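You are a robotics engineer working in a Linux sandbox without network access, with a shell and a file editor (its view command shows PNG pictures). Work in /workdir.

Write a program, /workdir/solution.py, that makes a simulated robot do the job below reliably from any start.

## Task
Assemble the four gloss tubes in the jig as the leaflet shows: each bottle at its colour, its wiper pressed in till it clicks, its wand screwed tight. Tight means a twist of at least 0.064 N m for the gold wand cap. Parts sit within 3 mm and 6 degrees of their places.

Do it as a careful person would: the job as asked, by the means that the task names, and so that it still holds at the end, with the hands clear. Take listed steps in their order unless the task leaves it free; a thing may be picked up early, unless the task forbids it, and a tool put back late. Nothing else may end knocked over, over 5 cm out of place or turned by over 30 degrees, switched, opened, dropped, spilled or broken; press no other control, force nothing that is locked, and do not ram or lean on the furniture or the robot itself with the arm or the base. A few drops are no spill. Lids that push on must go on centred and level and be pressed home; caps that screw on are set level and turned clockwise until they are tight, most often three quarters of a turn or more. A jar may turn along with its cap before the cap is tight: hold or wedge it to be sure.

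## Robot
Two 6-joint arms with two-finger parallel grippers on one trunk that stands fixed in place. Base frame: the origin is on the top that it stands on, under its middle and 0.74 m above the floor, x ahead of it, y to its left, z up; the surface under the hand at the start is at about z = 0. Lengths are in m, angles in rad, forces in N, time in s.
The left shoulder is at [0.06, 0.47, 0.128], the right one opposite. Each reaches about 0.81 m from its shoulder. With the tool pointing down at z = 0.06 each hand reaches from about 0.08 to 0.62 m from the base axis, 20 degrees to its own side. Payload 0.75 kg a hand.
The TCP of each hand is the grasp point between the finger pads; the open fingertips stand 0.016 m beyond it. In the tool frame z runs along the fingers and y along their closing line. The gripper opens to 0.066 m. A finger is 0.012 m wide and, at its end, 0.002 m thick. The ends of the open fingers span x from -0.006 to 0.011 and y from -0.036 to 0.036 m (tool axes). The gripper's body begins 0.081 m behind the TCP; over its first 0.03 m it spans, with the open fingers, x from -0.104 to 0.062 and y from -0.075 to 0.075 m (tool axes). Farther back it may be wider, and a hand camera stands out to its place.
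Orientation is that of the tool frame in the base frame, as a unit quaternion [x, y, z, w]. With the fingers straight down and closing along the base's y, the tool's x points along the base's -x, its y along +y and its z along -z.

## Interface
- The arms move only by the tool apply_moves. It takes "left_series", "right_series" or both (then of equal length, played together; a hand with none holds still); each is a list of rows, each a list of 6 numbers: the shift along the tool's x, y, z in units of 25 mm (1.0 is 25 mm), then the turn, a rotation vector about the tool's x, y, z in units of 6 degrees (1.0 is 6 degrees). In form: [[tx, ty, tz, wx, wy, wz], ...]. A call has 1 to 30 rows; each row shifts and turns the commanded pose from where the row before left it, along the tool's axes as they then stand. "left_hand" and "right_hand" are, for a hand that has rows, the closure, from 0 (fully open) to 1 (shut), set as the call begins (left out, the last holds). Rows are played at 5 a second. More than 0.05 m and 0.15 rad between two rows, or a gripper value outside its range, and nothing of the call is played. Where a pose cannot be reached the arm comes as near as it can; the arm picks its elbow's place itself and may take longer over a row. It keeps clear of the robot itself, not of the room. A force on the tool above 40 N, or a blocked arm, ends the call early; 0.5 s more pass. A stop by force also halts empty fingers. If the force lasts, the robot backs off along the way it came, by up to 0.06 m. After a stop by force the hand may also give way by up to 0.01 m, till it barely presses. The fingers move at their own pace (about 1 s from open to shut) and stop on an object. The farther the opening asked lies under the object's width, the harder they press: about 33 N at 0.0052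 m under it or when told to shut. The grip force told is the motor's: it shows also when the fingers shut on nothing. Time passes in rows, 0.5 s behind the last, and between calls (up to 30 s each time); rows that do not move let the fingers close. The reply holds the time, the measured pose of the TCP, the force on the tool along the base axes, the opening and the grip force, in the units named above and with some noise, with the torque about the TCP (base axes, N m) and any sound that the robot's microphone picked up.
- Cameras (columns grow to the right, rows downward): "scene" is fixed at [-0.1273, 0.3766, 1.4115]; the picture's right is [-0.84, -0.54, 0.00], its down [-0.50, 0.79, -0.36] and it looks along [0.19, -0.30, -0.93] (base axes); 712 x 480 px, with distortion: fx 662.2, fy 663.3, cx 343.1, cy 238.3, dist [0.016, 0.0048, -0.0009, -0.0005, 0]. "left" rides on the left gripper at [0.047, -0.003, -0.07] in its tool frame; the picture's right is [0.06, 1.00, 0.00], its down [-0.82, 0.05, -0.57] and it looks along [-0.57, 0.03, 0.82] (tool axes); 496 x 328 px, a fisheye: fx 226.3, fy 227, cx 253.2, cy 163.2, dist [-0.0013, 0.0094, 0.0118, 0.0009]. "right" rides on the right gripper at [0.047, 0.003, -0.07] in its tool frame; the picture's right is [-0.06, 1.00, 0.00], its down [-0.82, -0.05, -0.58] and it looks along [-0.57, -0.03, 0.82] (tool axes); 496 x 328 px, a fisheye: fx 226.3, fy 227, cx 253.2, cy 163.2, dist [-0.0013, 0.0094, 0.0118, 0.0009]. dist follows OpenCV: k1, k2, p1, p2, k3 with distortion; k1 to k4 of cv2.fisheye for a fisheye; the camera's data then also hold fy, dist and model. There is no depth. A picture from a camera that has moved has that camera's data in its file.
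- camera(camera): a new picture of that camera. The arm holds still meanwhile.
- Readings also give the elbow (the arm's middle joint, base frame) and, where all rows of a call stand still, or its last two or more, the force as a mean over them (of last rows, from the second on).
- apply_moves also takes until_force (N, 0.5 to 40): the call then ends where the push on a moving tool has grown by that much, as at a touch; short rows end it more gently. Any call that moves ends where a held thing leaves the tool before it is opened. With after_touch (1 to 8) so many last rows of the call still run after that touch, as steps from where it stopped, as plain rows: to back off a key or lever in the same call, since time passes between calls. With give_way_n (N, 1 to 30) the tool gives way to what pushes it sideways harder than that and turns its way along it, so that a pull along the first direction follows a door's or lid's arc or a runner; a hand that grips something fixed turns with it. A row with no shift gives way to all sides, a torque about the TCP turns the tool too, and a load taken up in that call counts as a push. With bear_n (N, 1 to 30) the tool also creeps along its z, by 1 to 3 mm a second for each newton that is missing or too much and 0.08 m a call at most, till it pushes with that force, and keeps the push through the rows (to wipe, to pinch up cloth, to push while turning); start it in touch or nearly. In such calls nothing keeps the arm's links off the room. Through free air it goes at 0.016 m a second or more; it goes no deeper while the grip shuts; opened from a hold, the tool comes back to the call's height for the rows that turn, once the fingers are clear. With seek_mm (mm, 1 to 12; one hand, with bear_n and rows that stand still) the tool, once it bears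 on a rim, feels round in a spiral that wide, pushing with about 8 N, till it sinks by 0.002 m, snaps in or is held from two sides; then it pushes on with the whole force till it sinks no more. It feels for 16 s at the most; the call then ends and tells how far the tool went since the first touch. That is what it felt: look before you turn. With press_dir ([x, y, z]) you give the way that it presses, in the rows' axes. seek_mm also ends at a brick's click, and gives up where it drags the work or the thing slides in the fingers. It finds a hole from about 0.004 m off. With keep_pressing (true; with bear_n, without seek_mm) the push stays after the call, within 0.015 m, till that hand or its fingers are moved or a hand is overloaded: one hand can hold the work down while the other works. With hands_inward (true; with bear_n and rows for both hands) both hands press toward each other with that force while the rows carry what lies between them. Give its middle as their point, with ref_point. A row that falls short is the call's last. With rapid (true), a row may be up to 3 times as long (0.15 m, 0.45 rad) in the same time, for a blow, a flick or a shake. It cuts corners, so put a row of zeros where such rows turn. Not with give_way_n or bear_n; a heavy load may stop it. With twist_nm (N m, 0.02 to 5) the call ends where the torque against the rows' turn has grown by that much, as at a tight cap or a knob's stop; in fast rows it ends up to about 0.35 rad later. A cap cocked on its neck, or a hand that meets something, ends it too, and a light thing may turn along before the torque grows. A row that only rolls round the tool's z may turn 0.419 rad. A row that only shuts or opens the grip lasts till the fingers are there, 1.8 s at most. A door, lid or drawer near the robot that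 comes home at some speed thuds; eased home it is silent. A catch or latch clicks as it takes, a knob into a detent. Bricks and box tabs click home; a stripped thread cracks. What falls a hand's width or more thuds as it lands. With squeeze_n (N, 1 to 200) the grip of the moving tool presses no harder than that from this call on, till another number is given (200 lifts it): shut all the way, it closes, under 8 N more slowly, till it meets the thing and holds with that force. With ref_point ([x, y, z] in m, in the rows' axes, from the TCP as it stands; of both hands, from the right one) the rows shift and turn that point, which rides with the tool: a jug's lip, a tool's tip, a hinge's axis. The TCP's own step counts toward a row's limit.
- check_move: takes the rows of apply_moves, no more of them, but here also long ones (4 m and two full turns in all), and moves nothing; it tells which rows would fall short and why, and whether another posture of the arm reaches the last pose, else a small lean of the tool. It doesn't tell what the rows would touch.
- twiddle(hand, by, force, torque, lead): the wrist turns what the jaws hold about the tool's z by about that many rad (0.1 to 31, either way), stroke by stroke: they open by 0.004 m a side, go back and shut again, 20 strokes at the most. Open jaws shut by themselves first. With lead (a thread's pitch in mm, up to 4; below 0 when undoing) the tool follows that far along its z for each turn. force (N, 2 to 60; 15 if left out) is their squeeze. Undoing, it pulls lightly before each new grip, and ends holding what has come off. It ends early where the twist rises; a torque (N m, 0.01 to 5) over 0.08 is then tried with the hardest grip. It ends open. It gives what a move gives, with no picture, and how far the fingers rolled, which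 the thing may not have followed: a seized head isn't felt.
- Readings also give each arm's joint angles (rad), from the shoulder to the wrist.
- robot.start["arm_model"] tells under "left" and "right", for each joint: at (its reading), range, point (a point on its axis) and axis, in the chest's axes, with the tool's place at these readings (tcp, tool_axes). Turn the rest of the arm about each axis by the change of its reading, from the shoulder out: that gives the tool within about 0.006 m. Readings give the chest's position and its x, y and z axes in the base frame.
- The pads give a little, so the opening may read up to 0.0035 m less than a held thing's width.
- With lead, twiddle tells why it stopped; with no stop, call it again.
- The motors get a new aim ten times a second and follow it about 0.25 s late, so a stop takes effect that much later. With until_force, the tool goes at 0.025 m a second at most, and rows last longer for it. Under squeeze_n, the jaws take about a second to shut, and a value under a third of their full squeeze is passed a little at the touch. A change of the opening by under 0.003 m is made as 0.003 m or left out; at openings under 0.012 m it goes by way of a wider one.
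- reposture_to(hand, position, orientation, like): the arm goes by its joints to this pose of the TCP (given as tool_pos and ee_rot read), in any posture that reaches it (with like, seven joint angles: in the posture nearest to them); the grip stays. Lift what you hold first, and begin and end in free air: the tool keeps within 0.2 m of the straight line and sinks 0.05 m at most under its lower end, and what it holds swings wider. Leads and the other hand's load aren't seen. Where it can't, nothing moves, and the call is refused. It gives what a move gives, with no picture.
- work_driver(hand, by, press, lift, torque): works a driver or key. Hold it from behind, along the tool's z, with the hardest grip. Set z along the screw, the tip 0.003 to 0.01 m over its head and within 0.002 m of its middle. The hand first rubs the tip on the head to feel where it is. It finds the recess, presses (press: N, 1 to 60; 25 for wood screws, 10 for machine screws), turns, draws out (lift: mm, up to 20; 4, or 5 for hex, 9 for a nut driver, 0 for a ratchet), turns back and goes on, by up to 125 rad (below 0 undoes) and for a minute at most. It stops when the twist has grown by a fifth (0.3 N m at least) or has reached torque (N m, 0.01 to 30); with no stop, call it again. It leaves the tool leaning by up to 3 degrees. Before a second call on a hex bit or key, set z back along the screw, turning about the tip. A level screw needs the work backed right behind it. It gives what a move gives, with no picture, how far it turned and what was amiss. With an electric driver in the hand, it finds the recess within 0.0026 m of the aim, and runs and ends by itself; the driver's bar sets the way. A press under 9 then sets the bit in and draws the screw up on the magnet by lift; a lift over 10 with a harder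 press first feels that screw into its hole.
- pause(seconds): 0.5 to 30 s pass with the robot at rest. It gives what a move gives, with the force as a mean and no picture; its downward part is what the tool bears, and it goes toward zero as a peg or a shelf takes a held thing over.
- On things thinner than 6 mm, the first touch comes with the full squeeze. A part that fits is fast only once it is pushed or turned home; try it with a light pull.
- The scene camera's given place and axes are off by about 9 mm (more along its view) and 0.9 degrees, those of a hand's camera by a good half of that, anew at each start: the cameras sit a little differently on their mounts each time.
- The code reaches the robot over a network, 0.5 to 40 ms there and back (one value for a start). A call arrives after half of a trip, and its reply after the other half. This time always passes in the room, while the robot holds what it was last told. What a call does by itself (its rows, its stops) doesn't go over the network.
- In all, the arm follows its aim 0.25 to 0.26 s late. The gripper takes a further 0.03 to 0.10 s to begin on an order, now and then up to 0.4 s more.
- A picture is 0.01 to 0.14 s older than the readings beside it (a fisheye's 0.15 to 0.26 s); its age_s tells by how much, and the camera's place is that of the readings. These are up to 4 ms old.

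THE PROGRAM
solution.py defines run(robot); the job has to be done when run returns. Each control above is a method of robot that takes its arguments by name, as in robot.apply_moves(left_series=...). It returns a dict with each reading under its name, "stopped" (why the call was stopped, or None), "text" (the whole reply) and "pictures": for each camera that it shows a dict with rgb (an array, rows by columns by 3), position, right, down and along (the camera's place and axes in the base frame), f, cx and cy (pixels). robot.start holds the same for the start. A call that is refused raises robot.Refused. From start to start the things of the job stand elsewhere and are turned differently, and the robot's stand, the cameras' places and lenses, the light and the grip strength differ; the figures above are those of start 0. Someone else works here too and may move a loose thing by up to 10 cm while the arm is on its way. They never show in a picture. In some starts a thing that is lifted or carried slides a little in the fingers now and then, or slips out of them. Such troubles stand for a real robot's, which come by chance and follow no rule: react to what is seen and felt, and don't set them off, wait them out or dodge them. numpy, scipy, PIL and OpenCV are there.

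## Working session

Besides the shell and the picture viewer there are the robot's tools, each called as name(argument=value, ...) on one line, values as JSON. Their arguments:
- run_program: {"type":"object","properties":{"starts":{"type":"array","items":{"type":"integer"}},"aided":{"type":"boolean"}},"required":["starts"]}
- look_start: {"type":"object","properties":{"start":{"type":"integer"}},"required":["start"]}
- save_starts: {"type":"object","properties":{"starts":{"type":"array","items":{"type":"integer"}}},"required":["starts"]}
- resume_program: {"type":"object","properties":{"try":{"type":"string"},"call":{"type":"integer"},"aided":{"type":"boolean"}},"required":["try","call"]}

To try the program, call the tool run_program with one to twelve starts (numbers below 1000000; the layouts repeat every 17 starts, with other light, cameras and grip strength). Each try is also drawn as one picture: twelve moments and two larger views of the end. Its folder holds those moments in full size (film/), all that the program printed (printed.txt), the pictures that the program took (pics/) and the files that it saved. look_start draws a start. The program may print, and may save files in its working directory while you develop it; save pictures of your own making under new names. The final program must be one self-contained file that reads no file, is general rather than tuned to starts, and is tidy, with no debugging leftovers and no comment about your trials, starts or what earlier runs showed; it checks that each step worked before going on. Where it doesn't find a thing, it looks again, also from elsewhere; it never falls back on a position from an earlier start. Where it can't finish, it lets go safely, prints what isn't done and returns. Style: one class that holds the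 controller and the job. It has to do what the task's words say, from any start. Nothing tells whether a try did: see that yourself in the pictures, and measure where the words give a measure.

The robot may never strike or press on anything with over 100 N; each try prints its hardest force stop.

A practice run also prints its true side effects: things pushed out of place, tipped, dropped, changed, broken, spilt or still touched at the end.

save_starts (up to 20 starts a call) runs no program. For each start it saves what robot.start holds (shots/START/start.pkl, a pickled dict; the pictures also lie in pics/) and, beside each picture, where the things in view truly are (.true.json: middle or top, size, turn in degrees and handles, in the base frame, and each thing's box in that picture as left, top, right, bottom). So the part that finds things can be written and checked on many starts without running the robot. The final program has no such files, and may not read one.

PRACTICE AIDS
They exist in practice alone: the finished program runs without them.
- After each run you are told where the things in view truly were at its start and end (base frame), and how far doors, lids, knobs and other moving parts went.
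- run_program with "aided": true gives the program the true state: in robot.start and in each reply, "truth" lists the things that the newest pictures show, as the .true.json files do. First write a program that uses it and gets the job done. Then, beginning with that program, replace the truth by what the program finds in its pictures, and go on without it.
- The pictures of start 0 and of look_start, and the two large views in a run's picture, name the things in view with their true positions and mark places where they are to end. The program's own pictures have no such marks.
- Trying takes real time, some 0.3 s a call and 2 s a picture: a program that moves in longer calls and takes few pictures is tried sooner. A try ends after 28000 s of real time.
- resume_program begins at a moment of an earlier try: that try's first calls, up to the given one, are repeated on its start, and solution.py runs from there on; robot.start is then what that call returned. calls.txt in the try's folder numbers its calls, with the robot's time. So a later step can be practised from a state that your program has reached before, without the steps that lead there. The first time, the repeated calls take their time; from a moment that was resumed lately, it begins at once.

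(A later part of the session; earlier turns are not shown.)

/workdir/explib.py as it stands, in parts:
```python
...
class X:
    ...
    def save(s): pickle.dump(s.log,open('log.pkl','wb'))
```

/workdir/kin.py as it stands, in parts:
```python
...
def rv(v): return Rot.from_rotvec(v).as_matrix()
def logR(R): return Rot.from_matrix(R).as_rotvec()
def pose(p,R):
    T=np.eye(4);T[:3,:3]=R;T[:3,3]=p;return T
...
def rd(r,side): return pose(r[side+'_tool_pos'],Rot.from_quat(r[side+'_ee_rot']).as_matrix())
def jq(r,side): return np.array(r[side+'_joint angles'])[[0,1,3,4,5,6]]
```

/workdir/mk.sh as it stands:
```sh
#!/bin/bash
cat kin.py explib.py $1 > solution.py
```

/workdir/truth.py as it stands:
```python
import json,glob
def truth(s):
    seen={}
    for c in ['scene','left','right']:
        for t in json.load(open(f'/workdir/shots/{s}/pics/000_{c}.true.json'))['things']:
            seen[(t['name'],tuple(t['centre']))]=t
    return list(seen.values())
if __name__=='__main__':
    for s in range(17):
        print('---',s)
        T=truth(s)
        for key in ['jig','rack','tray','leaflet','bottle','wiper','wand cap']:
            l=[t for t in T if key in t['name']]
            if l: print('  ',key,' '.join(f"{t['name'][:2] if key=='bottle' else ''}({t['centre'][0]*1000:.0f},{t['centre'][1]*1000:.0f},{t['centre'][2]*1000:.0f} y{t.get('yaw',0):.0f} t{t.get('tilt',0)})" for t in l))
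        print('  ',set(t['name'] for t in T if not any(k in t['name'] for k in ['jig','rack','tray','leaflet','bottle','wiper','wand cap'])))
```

View /workdir/viz/sc7.png

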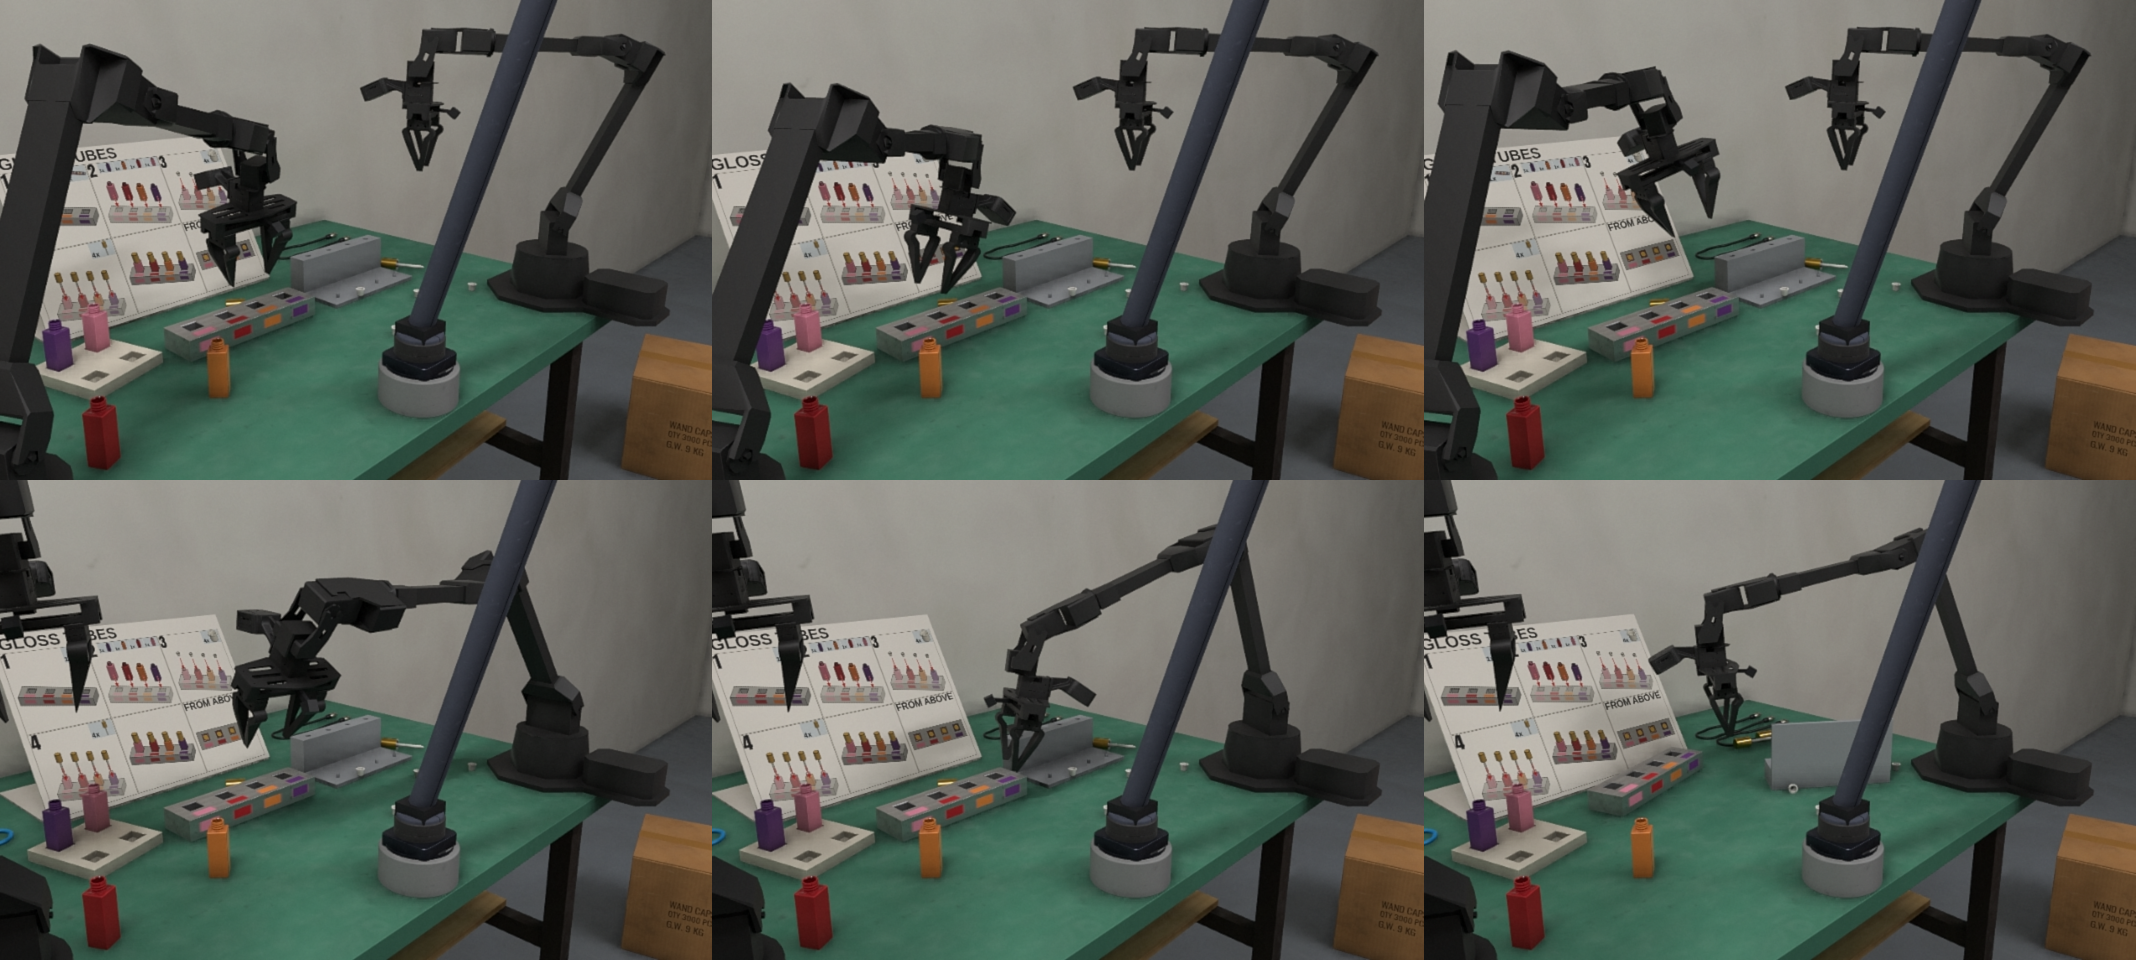

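View /workdir/viz/hl.png

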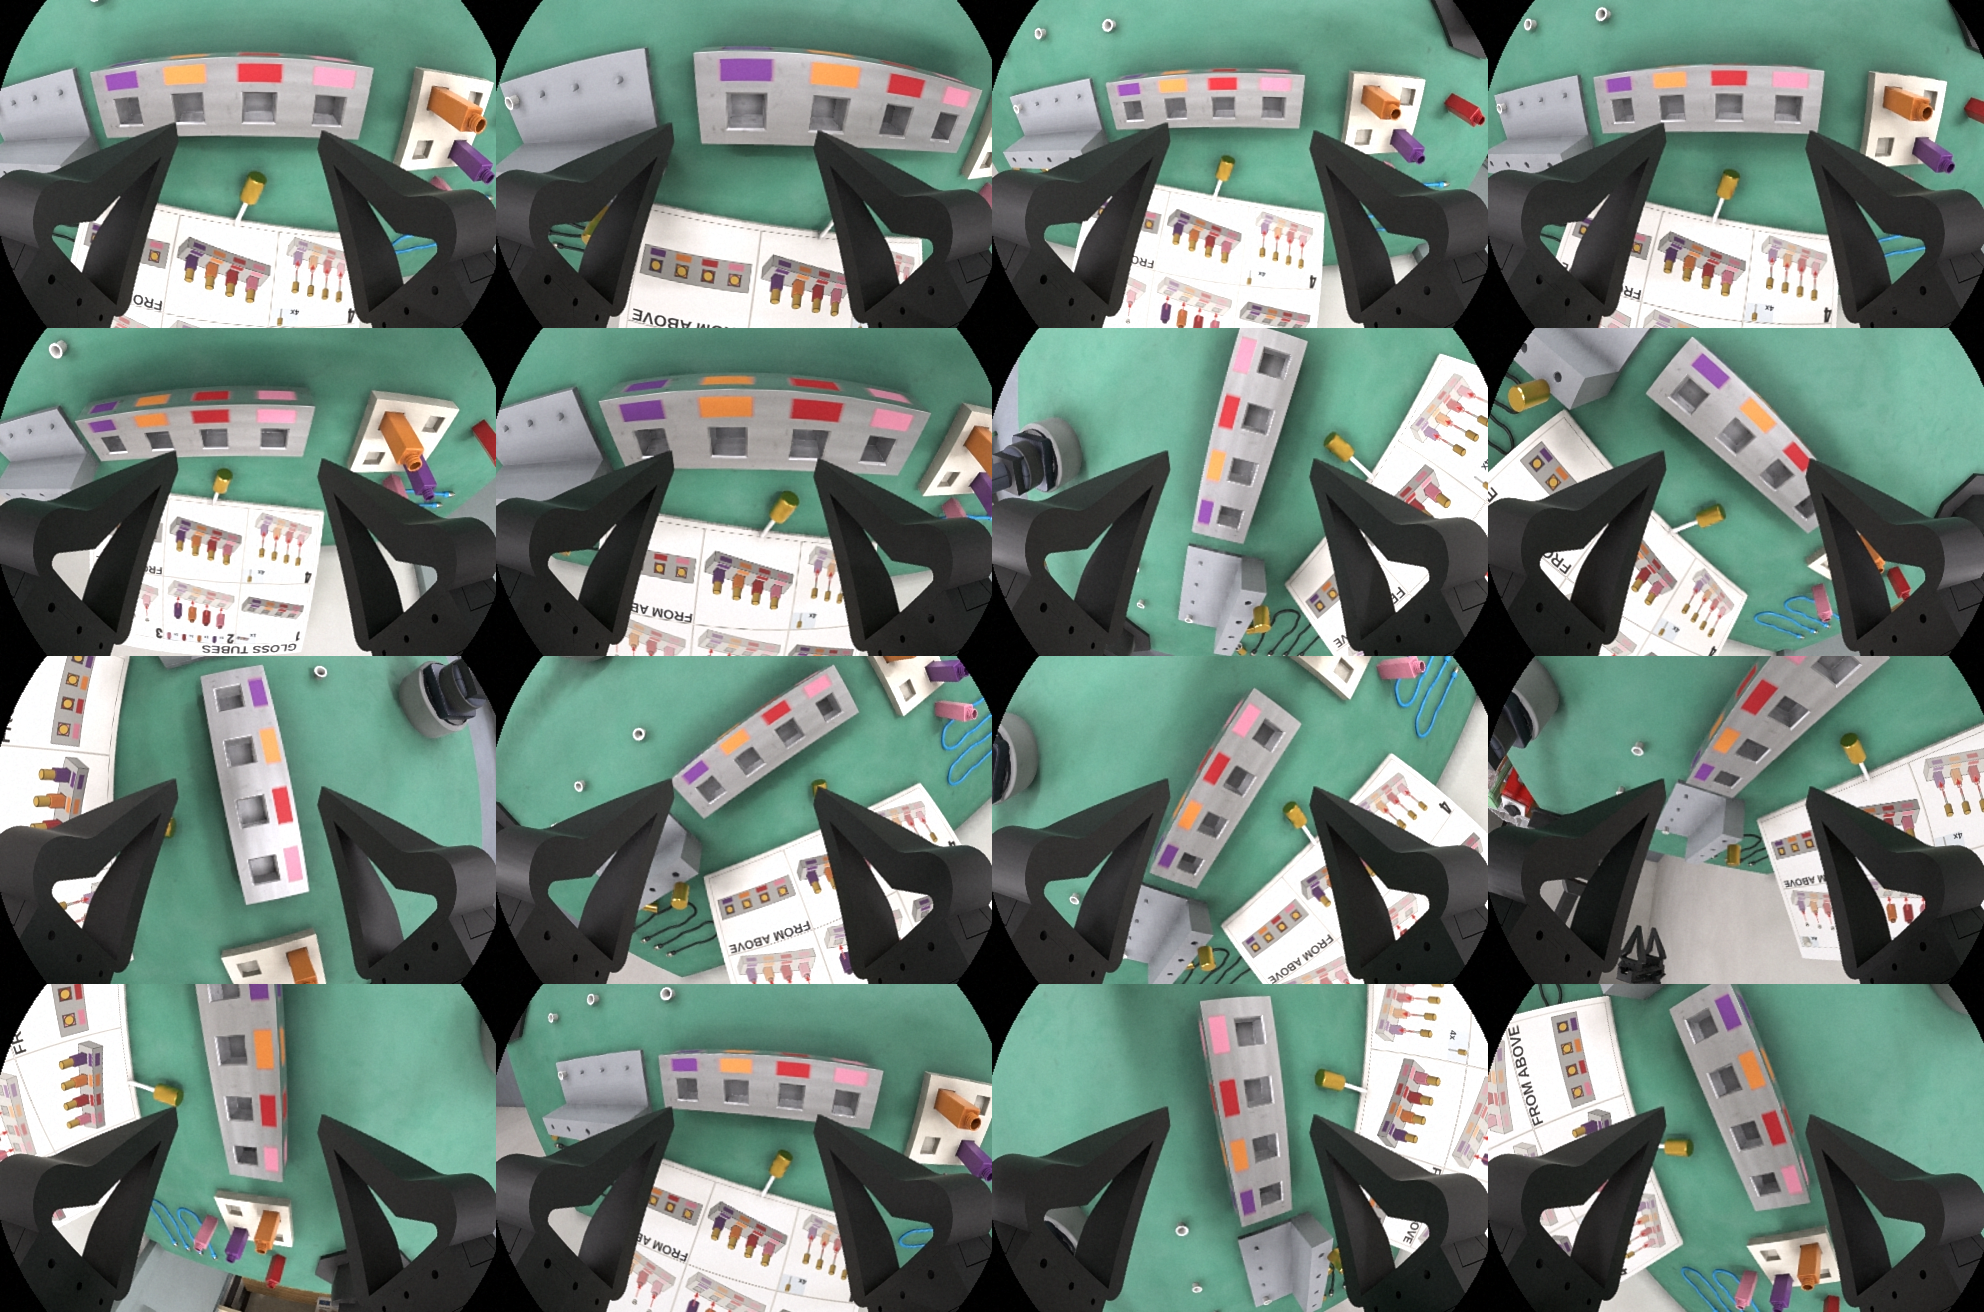

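```bash
cd /workdir; python3 - <<'E'
import pickle,numpy as np
from kin import *
np.set_printoptions(precision=1,suppress=True,linewidth=200)
for s in (3,7):
  log=pickle.load(open(f'runs/003_start{s}/log.pkl','rb'))
  for i,(n,kw,r,C) in enumerate(log):
    if n!='apply_moves': continue
    h='left' if 'left_series' in kw else 'right'
    M=rd(r,h); e=(M[:3,3]-C[h][:3,3])*1e3
    extra=[l for l in r['text'].split('\n') if not l.startswith(('left_','right_','t:','chest')) and 'joints allow' not in l]
    if (extra or np.abs(e).max()>9 or (s==7 and 90<i<104)) and i<106: print(s,i,h,len(kw[h+'_series']),e,np.degrees(logR(M[:3,:3]@C[h][:3,:3].T)),jq(r,h),extra)
E
```

```text
3 65 right 6 [  1.4  -0.3 -17.7] [-1.9  0.5  0. ] [ 1.2  0.6  0.9 -0.   1.7  1.2] []
3 71 right 8 [  -6.6 -130.8   75.6] [0.1 5.3 0. ] [1.2 0.9 0.3 0.1 2.  1.2] ['right hand out of reach, approached as far as the arm can: row 1 (row 1: the arm is stretched; short by 0.012 m and 0.0 rad)']
3 73 right 8 [   4.4 -125.5   67.7] [-0.8  5.8 -0.1] [ 1.2  0.2  1.1 -0.   1.8  1.2] []
3 76 right 11 [  -0.2 -131.8   74.1] [ 0.3  5.1 -0.2] [1.1 0.2 1.1 0.1 1.8 0.1] []
3 78 right 23 [  -0.3 -132.4   71.7] [-0.1  5.4  0. ] [1.  0.4 0.9 0.2 1.7 2.5] []
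3 80 right 12 [  -4.1 -125.9   64. ] [-1.   6.3 -0. ] [1.  0.2 1.4 0.1 1.7 1.3] []
3 82 right 15 [  -0.2 -129.2   60.1] [-0.6  6.3  0.1] [0.7 0.1 1.4 0.4 1.6 2.4] []
3 84 right 9 [  -6.3 -130.5   75.4] [ 0.1  5.5 -0.1] [ 1.3  0.4  1.1 -0.2  1.7  2.7] []
3 87 right 12 [  -3.9 -130.8   72.5] [ 0.   5.1 -0.3] [1.1 0.3 1.1 0.2 1.5 1.4] []
3 89 right 8 [  -5.8 -129.1   78.4] [0.5 5.4 0.2] [ 1.4  0.6  0.8 -0.3  1.8  1.8] []
3 91 right 18 [ -12.8 -129.6   73.4] [ 0.4  4.7 -2. ] [ 1.2  0.9  0.2  0.1  2.1 -0. ] []
3 93 right 8 [ -10.7 -128.3   64.4] [-0.8  5.3 -1.5] [1.  0.2 1.5 0.2 1.3 0.3] []
3 95 right 19 [ -12.2 -131.8   72.9] [ 0.6  4.4 -1.4] [0.8 0.3 1.4 0.6 1.5 1.9] []
3 98 right 17 [  -7.5 -127.5   83.5] [ 0.6  4.8 -2.3] [ 1.6  0.4  1.2 -0.5  1.6  1.4] []
3 100 right 15 [  -9.5 -130.9   59. ] [-0.8  5.3 -1.5] [0.8 0.3 1.4 0.5 1.5 1.7] []
3 102 right 8 [  -5.  -131.9   72.9] [ 0.6  4.8 -2. ] [ 1.1  0.3  1.  -0.   1.8  2.5] []
3 104 right 13 [ -10.8 -128.4   79.2] [ 1.   5.1 -2.3] [ 1.5  0.4  1.2 -0.5  1.4  1.8] []
7 5 left 6 [ 0.7 11.2 10.7] [-0.8 -0.7  0. ] [ 1.1  1.1  0.2 -0.   1.8  1.1] ['left hand out of reach, approached as far as the arm can: row 4 (row 4: the arm is stretched; short by 0.013 m and 0.0 rad)']
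7 7 left 9 [-0.   9.2 -6.1] [0.9 0.2 0.2] [ 1.   0.3  1.2 -0.   1.6  1. ] []
7 9 left 4 [-2.4 13.9  7.2] [-0.2 -0.8  0. ] [0.9 0.4 1.1 0.1 1.6 1. ] []
7 11 left 7 [-0.1 11.5 -2.7] [ 1.1 -0.   0.1] [ 1.3  0.1  1.7 -0.4  1.2  1.4] []
7 13 left 6 [-2.5 13.7  7.4] [-0.1 -0.6  0.1] [ 1.2  0.5  1.3 -0.2  1.3  1.2] []
7 16 left 14 [-2.5 12.7  7.1] [-0.4 -0.4  0.1] [ 1.   0.7  0.7 -0.1  1.9 -0.3] []
7 18 left 20 [-0.3 12.7 -4. ] [ 1.   0.3 -0.2] [1.1 0.7 0.7 0.  1.7 1.9] []
7 20 left 9 [-0.6 11.5 -7. ] [ 1.1  0.9 -0.4] [0.8 0.3 1.5 0.5 1.1 2. ] []
7 22 left 23 [ 0.1 11.2 -7.4] [1.3 0.4 0.5] [ 1.2  0.5  1.  -0.3  1.8  0.2] []
7 24 left 9 [-1.5 12.4 -3.9] [ 0.9  0.2 -0.1] [ 1.   0.   1.9  0.1  0.7 -0.1] []
7 27 left 23 [-2.  13.   7.7] [ 0.  -0.7 -0.3] [ 1.2  0.5  1.2 -0.3  1.4  2.8] []
7 29 left 15 [-2.2 13.7 -0. ] [ 0.5 -0.3  0.1] [1.  0.3 1.3 0.1 1.4 1. ] []
7 31 left 17 [-0.9 11.7 -6.7] [1.3 0.  0.2] [ 1.3  0.4  1.3 -0.4  1.5 -0.4] []
7 33 left 27 [-0.2 11.9 -6.8] [ 1.4  0.3 -0.2] [ 1.1  0.3  1.5 -0.1  1.   2.3] []
7 35 left 26 [ 0.1 11.7 11.3] [-0.6 -0.5  0.4] [ 1.1  0.7  1.  -0.2  1.8 -0.5] []
7 38 left 14 [-0.5 12.6 -4.6] [ 1.3 -0.1  0. ] [ 1.3  0.1  1.8 -0.4  0.9  1. ] []
7 40 left 7 [-3.2 13.5  7.5] [-0.3 -0.8 -0.3] [0.8 0.1 1.7 0.3 1.1 0.4] []
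7 42 left 9 [-0.6 12.9 -3.3] [1.1 0.9 0.3] [ 0.9  0.1  2.   0.1  0.7 -0.1] []
7 44 left 13 [-2.1 13.   7.7] [-0.2 -0.5 -0.5] [ 1.   0.6  1.  -0.1  1.9  1.1] []
7 46 left 12 [-1.1 13.5  7.7] [-0.2 -0.4  0.2] [ 1.2  0.8  0.6 -0.2  2.  -0. ] []
7 49 left 11 [ 0.2 12.6 -7.6] [ 1.8 -0.1 -0. ] [ 1.3  0.3  1.6 -0.4  0.8  1.1] []
7 51 left 17 [ -2.1  11.3 -10.1] [ 1.9 -0.1 -0.2] [ 1.2  0.2  1.4 -0.3  1.4  2.6] []
7 53 left 23 [-0.9 12.   1.1] [ 0.8 -0.5 -0.2] [ 1.1 -0.3  2.3 -0.4  0.6  0.1] []
7 55 left 12 [-1.8 14.5  7.3] [-0.1 -1.  -0.5] [ 1.4  0.3  1.5 -0.4  1.2  1.4] []
7 57 left 6 [-3.3 13.6  7.7] [-0.  -0.9 -0.1] [1.1 0.5 1.  0.1 1.4 0.9] []
7 60 left 14 [ 0.9 10.8  4. ] [ 0.2 -0.3 -0.2] [ 0.6 -0.4  1.9 -0.   1.6  0.1] []
7 61 left 2 [ 0.7 11.   3.9] [ 0.2 -0.3 -0.2] [ 0.6 -0.4  1.9 -0.   1.6  0.1] []
7 65 right 4 [ 1.8 -8.2 -1. ] [ 0.2 -0.6  0.1] [ 1.1  0.8  0.3 -0.   2.   1.1] ['right hand out of reach, approached as far as the arm can: row 2 (row 2: the arm is stretched; short by 0.009 m and 0.0 rad)']
7 67 right 4 [ -0.6  -6.2 -18.6] [-2.1  0.7  0. ] [ 1.1  0.5  1.  -0.   1.7  1.1] []
7 69 right 8 [  1.6 -11.1  -4.5] [-0.8 -0.1  0.2] [ 1.4  0.8  0.8 -0.5  1.5  1.4] []
7 71 right 7 [  1.1  -6.2 -23.1] [-2.2  0.3 -0.1] [ 1.1  0.7  0.7 -0.   1.8  1.1] []
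7 80 right 17 [  6.4 -19.2 -38. ] [ -0.1  -0.5 -31.7] [ 1.1  0.9  0.3 -0.1  1.9  0.5] ['right hand out of reach, approached as far as the arm can: row 11 (row 11: the arm is stretched; short by 0.007 m and 0.105 rad)']
7 82 right 7 [ -7.1 -12.  -36.9] [  0.2  -0.3 -31.4] [ 1.2  0.8  0.9 -0.3  1.5  1.1] []
7 84 right 11 [  5.2   4.3 -42.7] [ -1.8   2.9 -20. ] [ 1.3  1.1  0.3 -0.5  2.   1.9] ['right hand out of reach, approached as far as the arm can: row 8 (row 8: the arm is stretched; short by 0.004 m and 0.087 rad)']
7 87 right 8 [ 44.7 -37.6 -76.9] [ 12.6  -4.4 -50.1] [ 1.3  1.1  0.2 -0.5  2.   1.9] ['right hand out of reach, approached as far as the arm can: row 1 (row 1: the arm is stretched; short by 0.011 m and 0.087 rad)']
7 89 right 14 [ -28.6 -136.1  -93.9] [ 12.   -3.9 -49.8] [0.8 0.3 1.7 0.4 0.9 0. ] []
7 91 right 7 [  50.4 -112.6  -68.3] [ 12.5  -4.3 -50. ] [ 1.1  0.8  0.9 -0.2  1.4  0.9] []
7 93 right 22 [ -13.7 -114.6  -96.4] [ 11.1  -4.2 -49.3] [1.  0.5 1.4 0.1 1.2 2.9] []
7 95 right 7 [  -8.7  -18.  -129.5] [ -5.9  11.7 -40.5] [1.  0.3 1.7 0.1 1.  3. ] ['right hand out of reach, approached as far as the arm can: row 2 (row 2: joint 6 at its end (1 is at the shoulder); short by 0.02 m and 0.087 rad)']
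7 98 right 16 [  21.6  -22.2 -114.9] [ -3.8  10.9 -42.2] [1.  0.9 0.8 0.1 1.9 1.5] []
7 100 right 19 [   4.8  -42.3 -121.1] [ -2.3  12.8 -32.5] [0.9 0.6 1.3 0.4 1.1 3. ] ['right hand out of reach, approached as far as the arm can: row 17 (row 17: joint 6 at its end (1 is at the shoulder); short by 0.003 m and 0.087 rad)']
7 102 right 26 [ 19.2 -39.4 -72.3] [ -9.5  16.4 -95. ] [0.8 0.7 1.2 0.4 1.4 1.3] ['stops so far: 1, the hardest at 40 N', 'stopped in row 18 (right hand): the force on the tool passed its limit at 40 N (the readings are from after the stop); the commanded pose is now the measured one']
7 104 right 26 [  90.9 -129.   -68. ] [  0.9  23.2 -23.7] [0.9 0.9 0.9 0.2 1.5 3. ] ['right hand out of reach, approached as far as the arm can: row 15 (row 15: joint 6 at its end (1 is at the shoulder); short by 0.002 m and 0.07 rad)', 'stops so far: 1, the hardest at 40 N']
```

```bash
cd /workdir
cat > cam.py <<'E'
import numpy as np, cv2
from kin import *
def campose(p):
    return pose(p['position'],Rot.from_matrix(np.array([p['right'],p['down'],p['along']]).T).as_matrix())
def proj(p,T,X):
    X=(np.asarray(X,float)-T[:3,3])@T[:3,:3]; k=p['dist']
    if p['model']=='fisheye':
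        r=np.hypot(X[...,0],X[...,1])+1e-12; t=np.arctan2(r,X[...,2]); t2=t*t
        s=t*(1+t2*(k[0]+t2*(k[1]+t2*(k[2]+t2*k[3]))))/r; u=X[...,0]*s; v=X[...,1]*s
    else:
        x=X[...,0]/X[...,2]; y=X[...,1]/X[...,2]; r2=x*x+y*y; s=1+r2*(k[0]+r2*(k[1]+r2*k[4]))
        u=x*s+2*k[2]*x*y+k[3]*(r2+2*x*x); v=y*s+k[2]*(r2+2*y*y)+2*k[3]*x*y
    return np.stack([u*p['f']+p['cx'],v*p['fy']+p['cy']],-1)
def rays(p,uv):
    uv=np.asarray(uv,float); x=(uv[...,0]-p['cx'])/p['f']; y=(uv[...,1]-p['cy'])/p['fy']; k=p['dist']
    if p['model']=='fisheye':
        d=np.hypot(x,y)+1e-12; t=d.copy()
        for i in range(12): t2=t*t; t=d/(1+t2*(k[0]+t2*(k[1]+t2*(k[2]+t2*k[3]))))
        return np.stack([x/d*np.sin(t),y/d*np.sin(t),np.cos(t)],-1)
    r2=x*x+y*y; s=1+r2*(k[0]+r2*k[1]); v=np.stack([x/s,y/s,np.ones_like(x)],-1)
    return v/np.linalg.norm(v,axis=-1,keepdims=True)
def rect(p,T,x0,x1,y0,y1,z,res):
    xs=np.arange(x1,x0,-res); ys=np.arange(y1,y0,-res)
    G=np.stack(np.broadcast_arrays(xs[:,None],ys[None,:],z),-1); uv=proj(p,T,G).astype('f4')
    return cv2.remap(p['rgb'],uv[...,0],uv[...,1],cv2.INTER_CUBIC)
E
python3 - <<'E'
import pickle,numpy as np
from PIL import Image
log=pickle.load(open(f'runs/003_start3/log.pkl','rb'))
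ps=[r['pictures']['left'] for n,kw,r,C in log[1:] if n=='camera' and 'left' in r['pictures']]
Image.fromarray(ps[0]['rgb']).crop((80,40,390,150)).resize((310*5,110*5),Image.BICUBIC).save('viz/a.png')
E
```

```text
(no output)
```

View /workdir/viz/a.png

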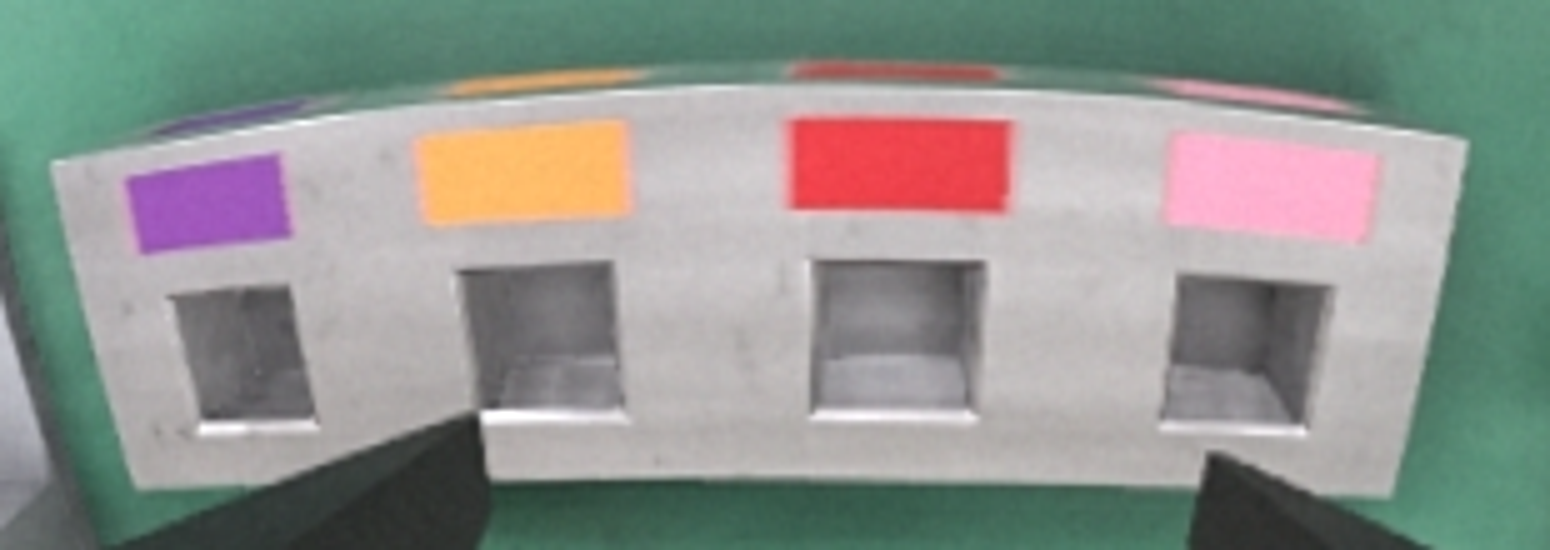

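```bash
cd /workdir; python3 - <<'E'
import pickle,numpy as np
from cam import *
from PIL import Image
from scipy.optimize import least_squares
np.set_printoptions(precision=2,suppress=True,linewidth=200)
log=pickle.load(open(f'runs/003_start3/log.pkl','rb'))
ps=[r['pictures']['left'] for n,kw,r,C in log[1:] if n=='camera' and 'left' in r['pictures']]
p=ps[0]; T0=campose(p); J=np.array([.268,.073,0])
z=lambda a:(np.array(a,float))/5+[80,40]-.5
uv=z([[51,161],[1467,141],[1392,497],[136,490]]); X=J+[[-.033,-.12,.034],[-.033,.12,.034],[.033,.12,.034],[.033,-.12,.034]]
f=lambda v:pose(T0[:3,3]+v[:3],rv(v[3:])@T0[:3,:3])
s=least_squares(lambda v:(proj(p,f(v),X)-uv).ravel(),np.zeros(6)); print(s.x[:3]*1e3,np.degrees(s.x[3:]),s.fun)
T=f(s.x)
def back(a,zz=.034):
    d=rays(p,z(a))@T[:3,:3].T; return ((T[:3,3]+d*((zz-T[2,3])/d[:,2:]))-J)[:,:2]*1e3
print(back([[124,177],[284,152],[293,237],[140,256],[412,137],[630,119],[634,214],[424,228],[787,119],[1014,121],[1010,214],[787,208],[1169,131],[1383,156],[1368,244],[1163,226]]).reshape(4,8))
print(back([[166,293],[292,284],[318,429],[196,437],[456,268],[616,260],[630,421],[480,421],[809,259],[989,259],[979,422],[808,420],[1176,273],[1336,285],[1308,436],[1159,430]]).reshape(4,8))
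for zz in (.004,.006,.008,.01,.012): print(zz,back([[829,357],[962,358],[522,358],[611,355]],zz).ravel())
E
```

```text
[-2.97  0.74  6.76] [-0.65  0.9  -2.49] [ 0.16  0.13  0.12 -0.   -0.09 -0.06 -0.2  -0.06]
[[ -27.92 -104.36  -28.05  -71.16  -13.45  -71.96  -13.37 -104.35]
 [ -28.07  -47.92  -28.41  -12.49  -13.31  -12.68  -12.94  -47.69]
 [ -27.77   11.21  -28.23   44.98  -13.57   45.18  -13.82   11.09]
 [ -28.35   68.86  -28.33  104.99  -13.37  104.89  -13.09   69.45]]
[[  -5.98 -100.35   -5.24  -73.73   22.04  -74.3    22.44 -101.43]
 [  -5.82  -42.98   -5.89  -16.04   22.14  -15.87   21.61  -42.49]
 [  -5.59   14.41   -6.16   42.32   21.88   42.31   22.02   14.04]
 [  -5.49   72.47   -5.77  100.38   21.92  100.51   22.22   73.11]]
0.004 [ 22.33  16.53  22.06  41.67  21.74 -43.32  21.63 -25.34]
0.006 [ 21.56  16.6   21.3   41.48  20.98 -42.66  20.87 -24.85]
0.008 [ 20.79  16.66  20.54  41.3   20.22 -42.    20.11 -24.37]
0.01 [ 20.03  16.73  19.77  41.11  19.46 -41.34  19.35 -23.89]
0.012 [ 19.26  16.79  19.01  40.93  18.7  -40.68  18.59 -23.41]
```

```bash
cd /workdir; python3 - <<'E'
from PIL import Image
W=Image.new('RGB',(496*4,328*4))
for i in range(16): W.paste(Image.open(f'shots/{i+1}/pics/000_{"left" if i%2 else "right"}.png'),((i%4)*496,(i//4)*328))
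W.save('viz/hl.png')
import pickle
for s in range(17):
    st=pickle.load(open(f'shots/{s}/start.pkl','rb'))
    print(s,st['left_tool_pos'],st['right_tool_pos'],st['chest position'],[(p['rgb'].shape[:2],p['f']) for p in st['pictures'].values()],st['pictures']['scene']['position'])
E
```

```text
0 [0.3538, 0.0327, 0.2247] [0.3325, -0.2547, 0.254] [0.0001, 0.0002, 0.1283] [((480, 712), 662.2), ((328, 496), 226.3), ((328, 496), 226.3)] [-0.1273  0.3766  1.4115]
1 [0.2895, 0.0197, 0.222] [0.2862, -0.2092, 0.2938] [0.0, 0.0001, 0.128] [((480, 712), 605.1), ((328, 496), 226.3), ((328, 496), 226.3)] [-0.162  -0.1292  0.9962]
2 [0.3525, 0.041, 0.2211] [0.3467, -0.2343, 0.2451] [-0.0001, 0.0, 0.1281] [((480, 712), 579.2), ((328, 496), 226.3), ((328, 496), 226.3)] [-0.0468 -0.4831  0.9017]
3 [0.3294, 0.1312, 0.2228] [0.323, -0.1442, 0.223] [-0.0, 0.0, 0.128] [((480, 712), 653.7), ((328, 496), 226.3), ((328, 496), 226.3)] [-0.5505 -0.444   0.5575]
4 [0.3511, 0.0447, 0.2222] [0.3555, -0.2881, 0.2243] [0.0, 0.0001, 0.128] [((480, 712), 662.2), ((328, 496), 226.3), ((328, 496), 226.3)] [-0.2669 -0.7623  1.1003]
5 [0.3524, 0.0366, 0.2217] [0.3343, -0.252, 0.272] [0.0001, -0.0, 0.1281] [((480, 712), 609.9), ((328, 496), 226.3), ((328, 496), 226.3)] [-0.1878 -0.0498  0.9843]
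6 [0.3427, 0.0908, 0.2231] [0.2764, -0.2222, 0.3155] [-0.0001, -0.0, 0.1278] [((480, 712), 585.1), ((328, 496), 226.3), ((328, 496), 226.3)] [-0.372  -0.3912  0.8117]
7 [0.3445, 0.0843, 0.2523] [0.2894, -0.2049, 0.2888] [-0.0001, -0.0, 0.1282] [((480, 712), 643.4), ((328, 496), 226.3), ((328, 496), 226.3)] [-0.4362  0.5856  0.4079]
8 [0.3158, 0.159, 0.2237] [0.3198, -0.1525, 0.2237] [-0.0001, -0.0, 0.1281] [((480, 712), 662.2), ((328, 496), 226.3), ((328, 496), 226.3)] [-0.3418  0.5617  0.6127]
9 [0.3967, 0.4698, 0.2619] [0.2984, -0.3762, 0.266] [0.0001, -0.0002, 0.1281] [((480, 712), 573.8), ((328, 496), 226.3), ((328, 496), 226.3)] [-0.3358 -0.6291  0.7045]
10 [0.3336, 0.1197, 0.2228] [0.3234, -0.1447, 0.223] [0.0001, 0.0, 0.1281] [((480, 712), 662.2), ((328, 496), 226.3), ((328, 496), 226.3)] [-0.083   0.0509  0.9951]
11 [0.3377, 0.108, 0.2227] [0.3666, -0.2022, 0.224] [-0.0001, 0.0, 0.1281] [((480, 712), 591.2), ((328, 496), 226.3), ((328, 496), 226.3)] [-0.2233 -0.59    0.7438]
12 [0.289, 0.0272, 0.2652] [0.2736, -0.2253, 0.3115] [-0.0001, 0.0002, 0.128] [((480, 712), 662.2), ((328, 496), 226.3), ((328, 496), 226.3)] [-0.4044 -0.75    1.0095]
13 [0.2902, 0.0086, 0.2213] [0.299, -0.2935, 0.3391] [-0.0001, -0.0001, 0.1281] [((480, 712), 604.9), ((328, 496), 226.3), ((328, 496), 226.3)] [-0.1323 -0.0427  1.0577]
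14 [0.3109, 0.1698, 0.2591] [0.3333, -0.1192, 0.2226] [-0.0002, -0.0002, 0.128] [((480, 712), 655.1), ((328, 496), 226.3), ((328, 496), 226.3)] [-0.2222  0.5872  0.642 ]
15 [0.3439, 0.085, 0.2222] [0.3136, -0.1655, 0.2852] [0.0001, 0.0002, 0.1278] [((480, 712), 662.2), ((328, 496), 226.3), ((328, 496), 226.3)] [-0.2669  0.354   0.855 ]
16 [0.3495, 0.0593, 0.2224] [0.3479, -0.2326, 0.2248] [0.0001, -0.0001, 0.1279] [((480, 712), 618.5), ((328, 496), 226.3), ((328, 496), 226.3)] [-0.3162 -0.5422  0.6841]
```

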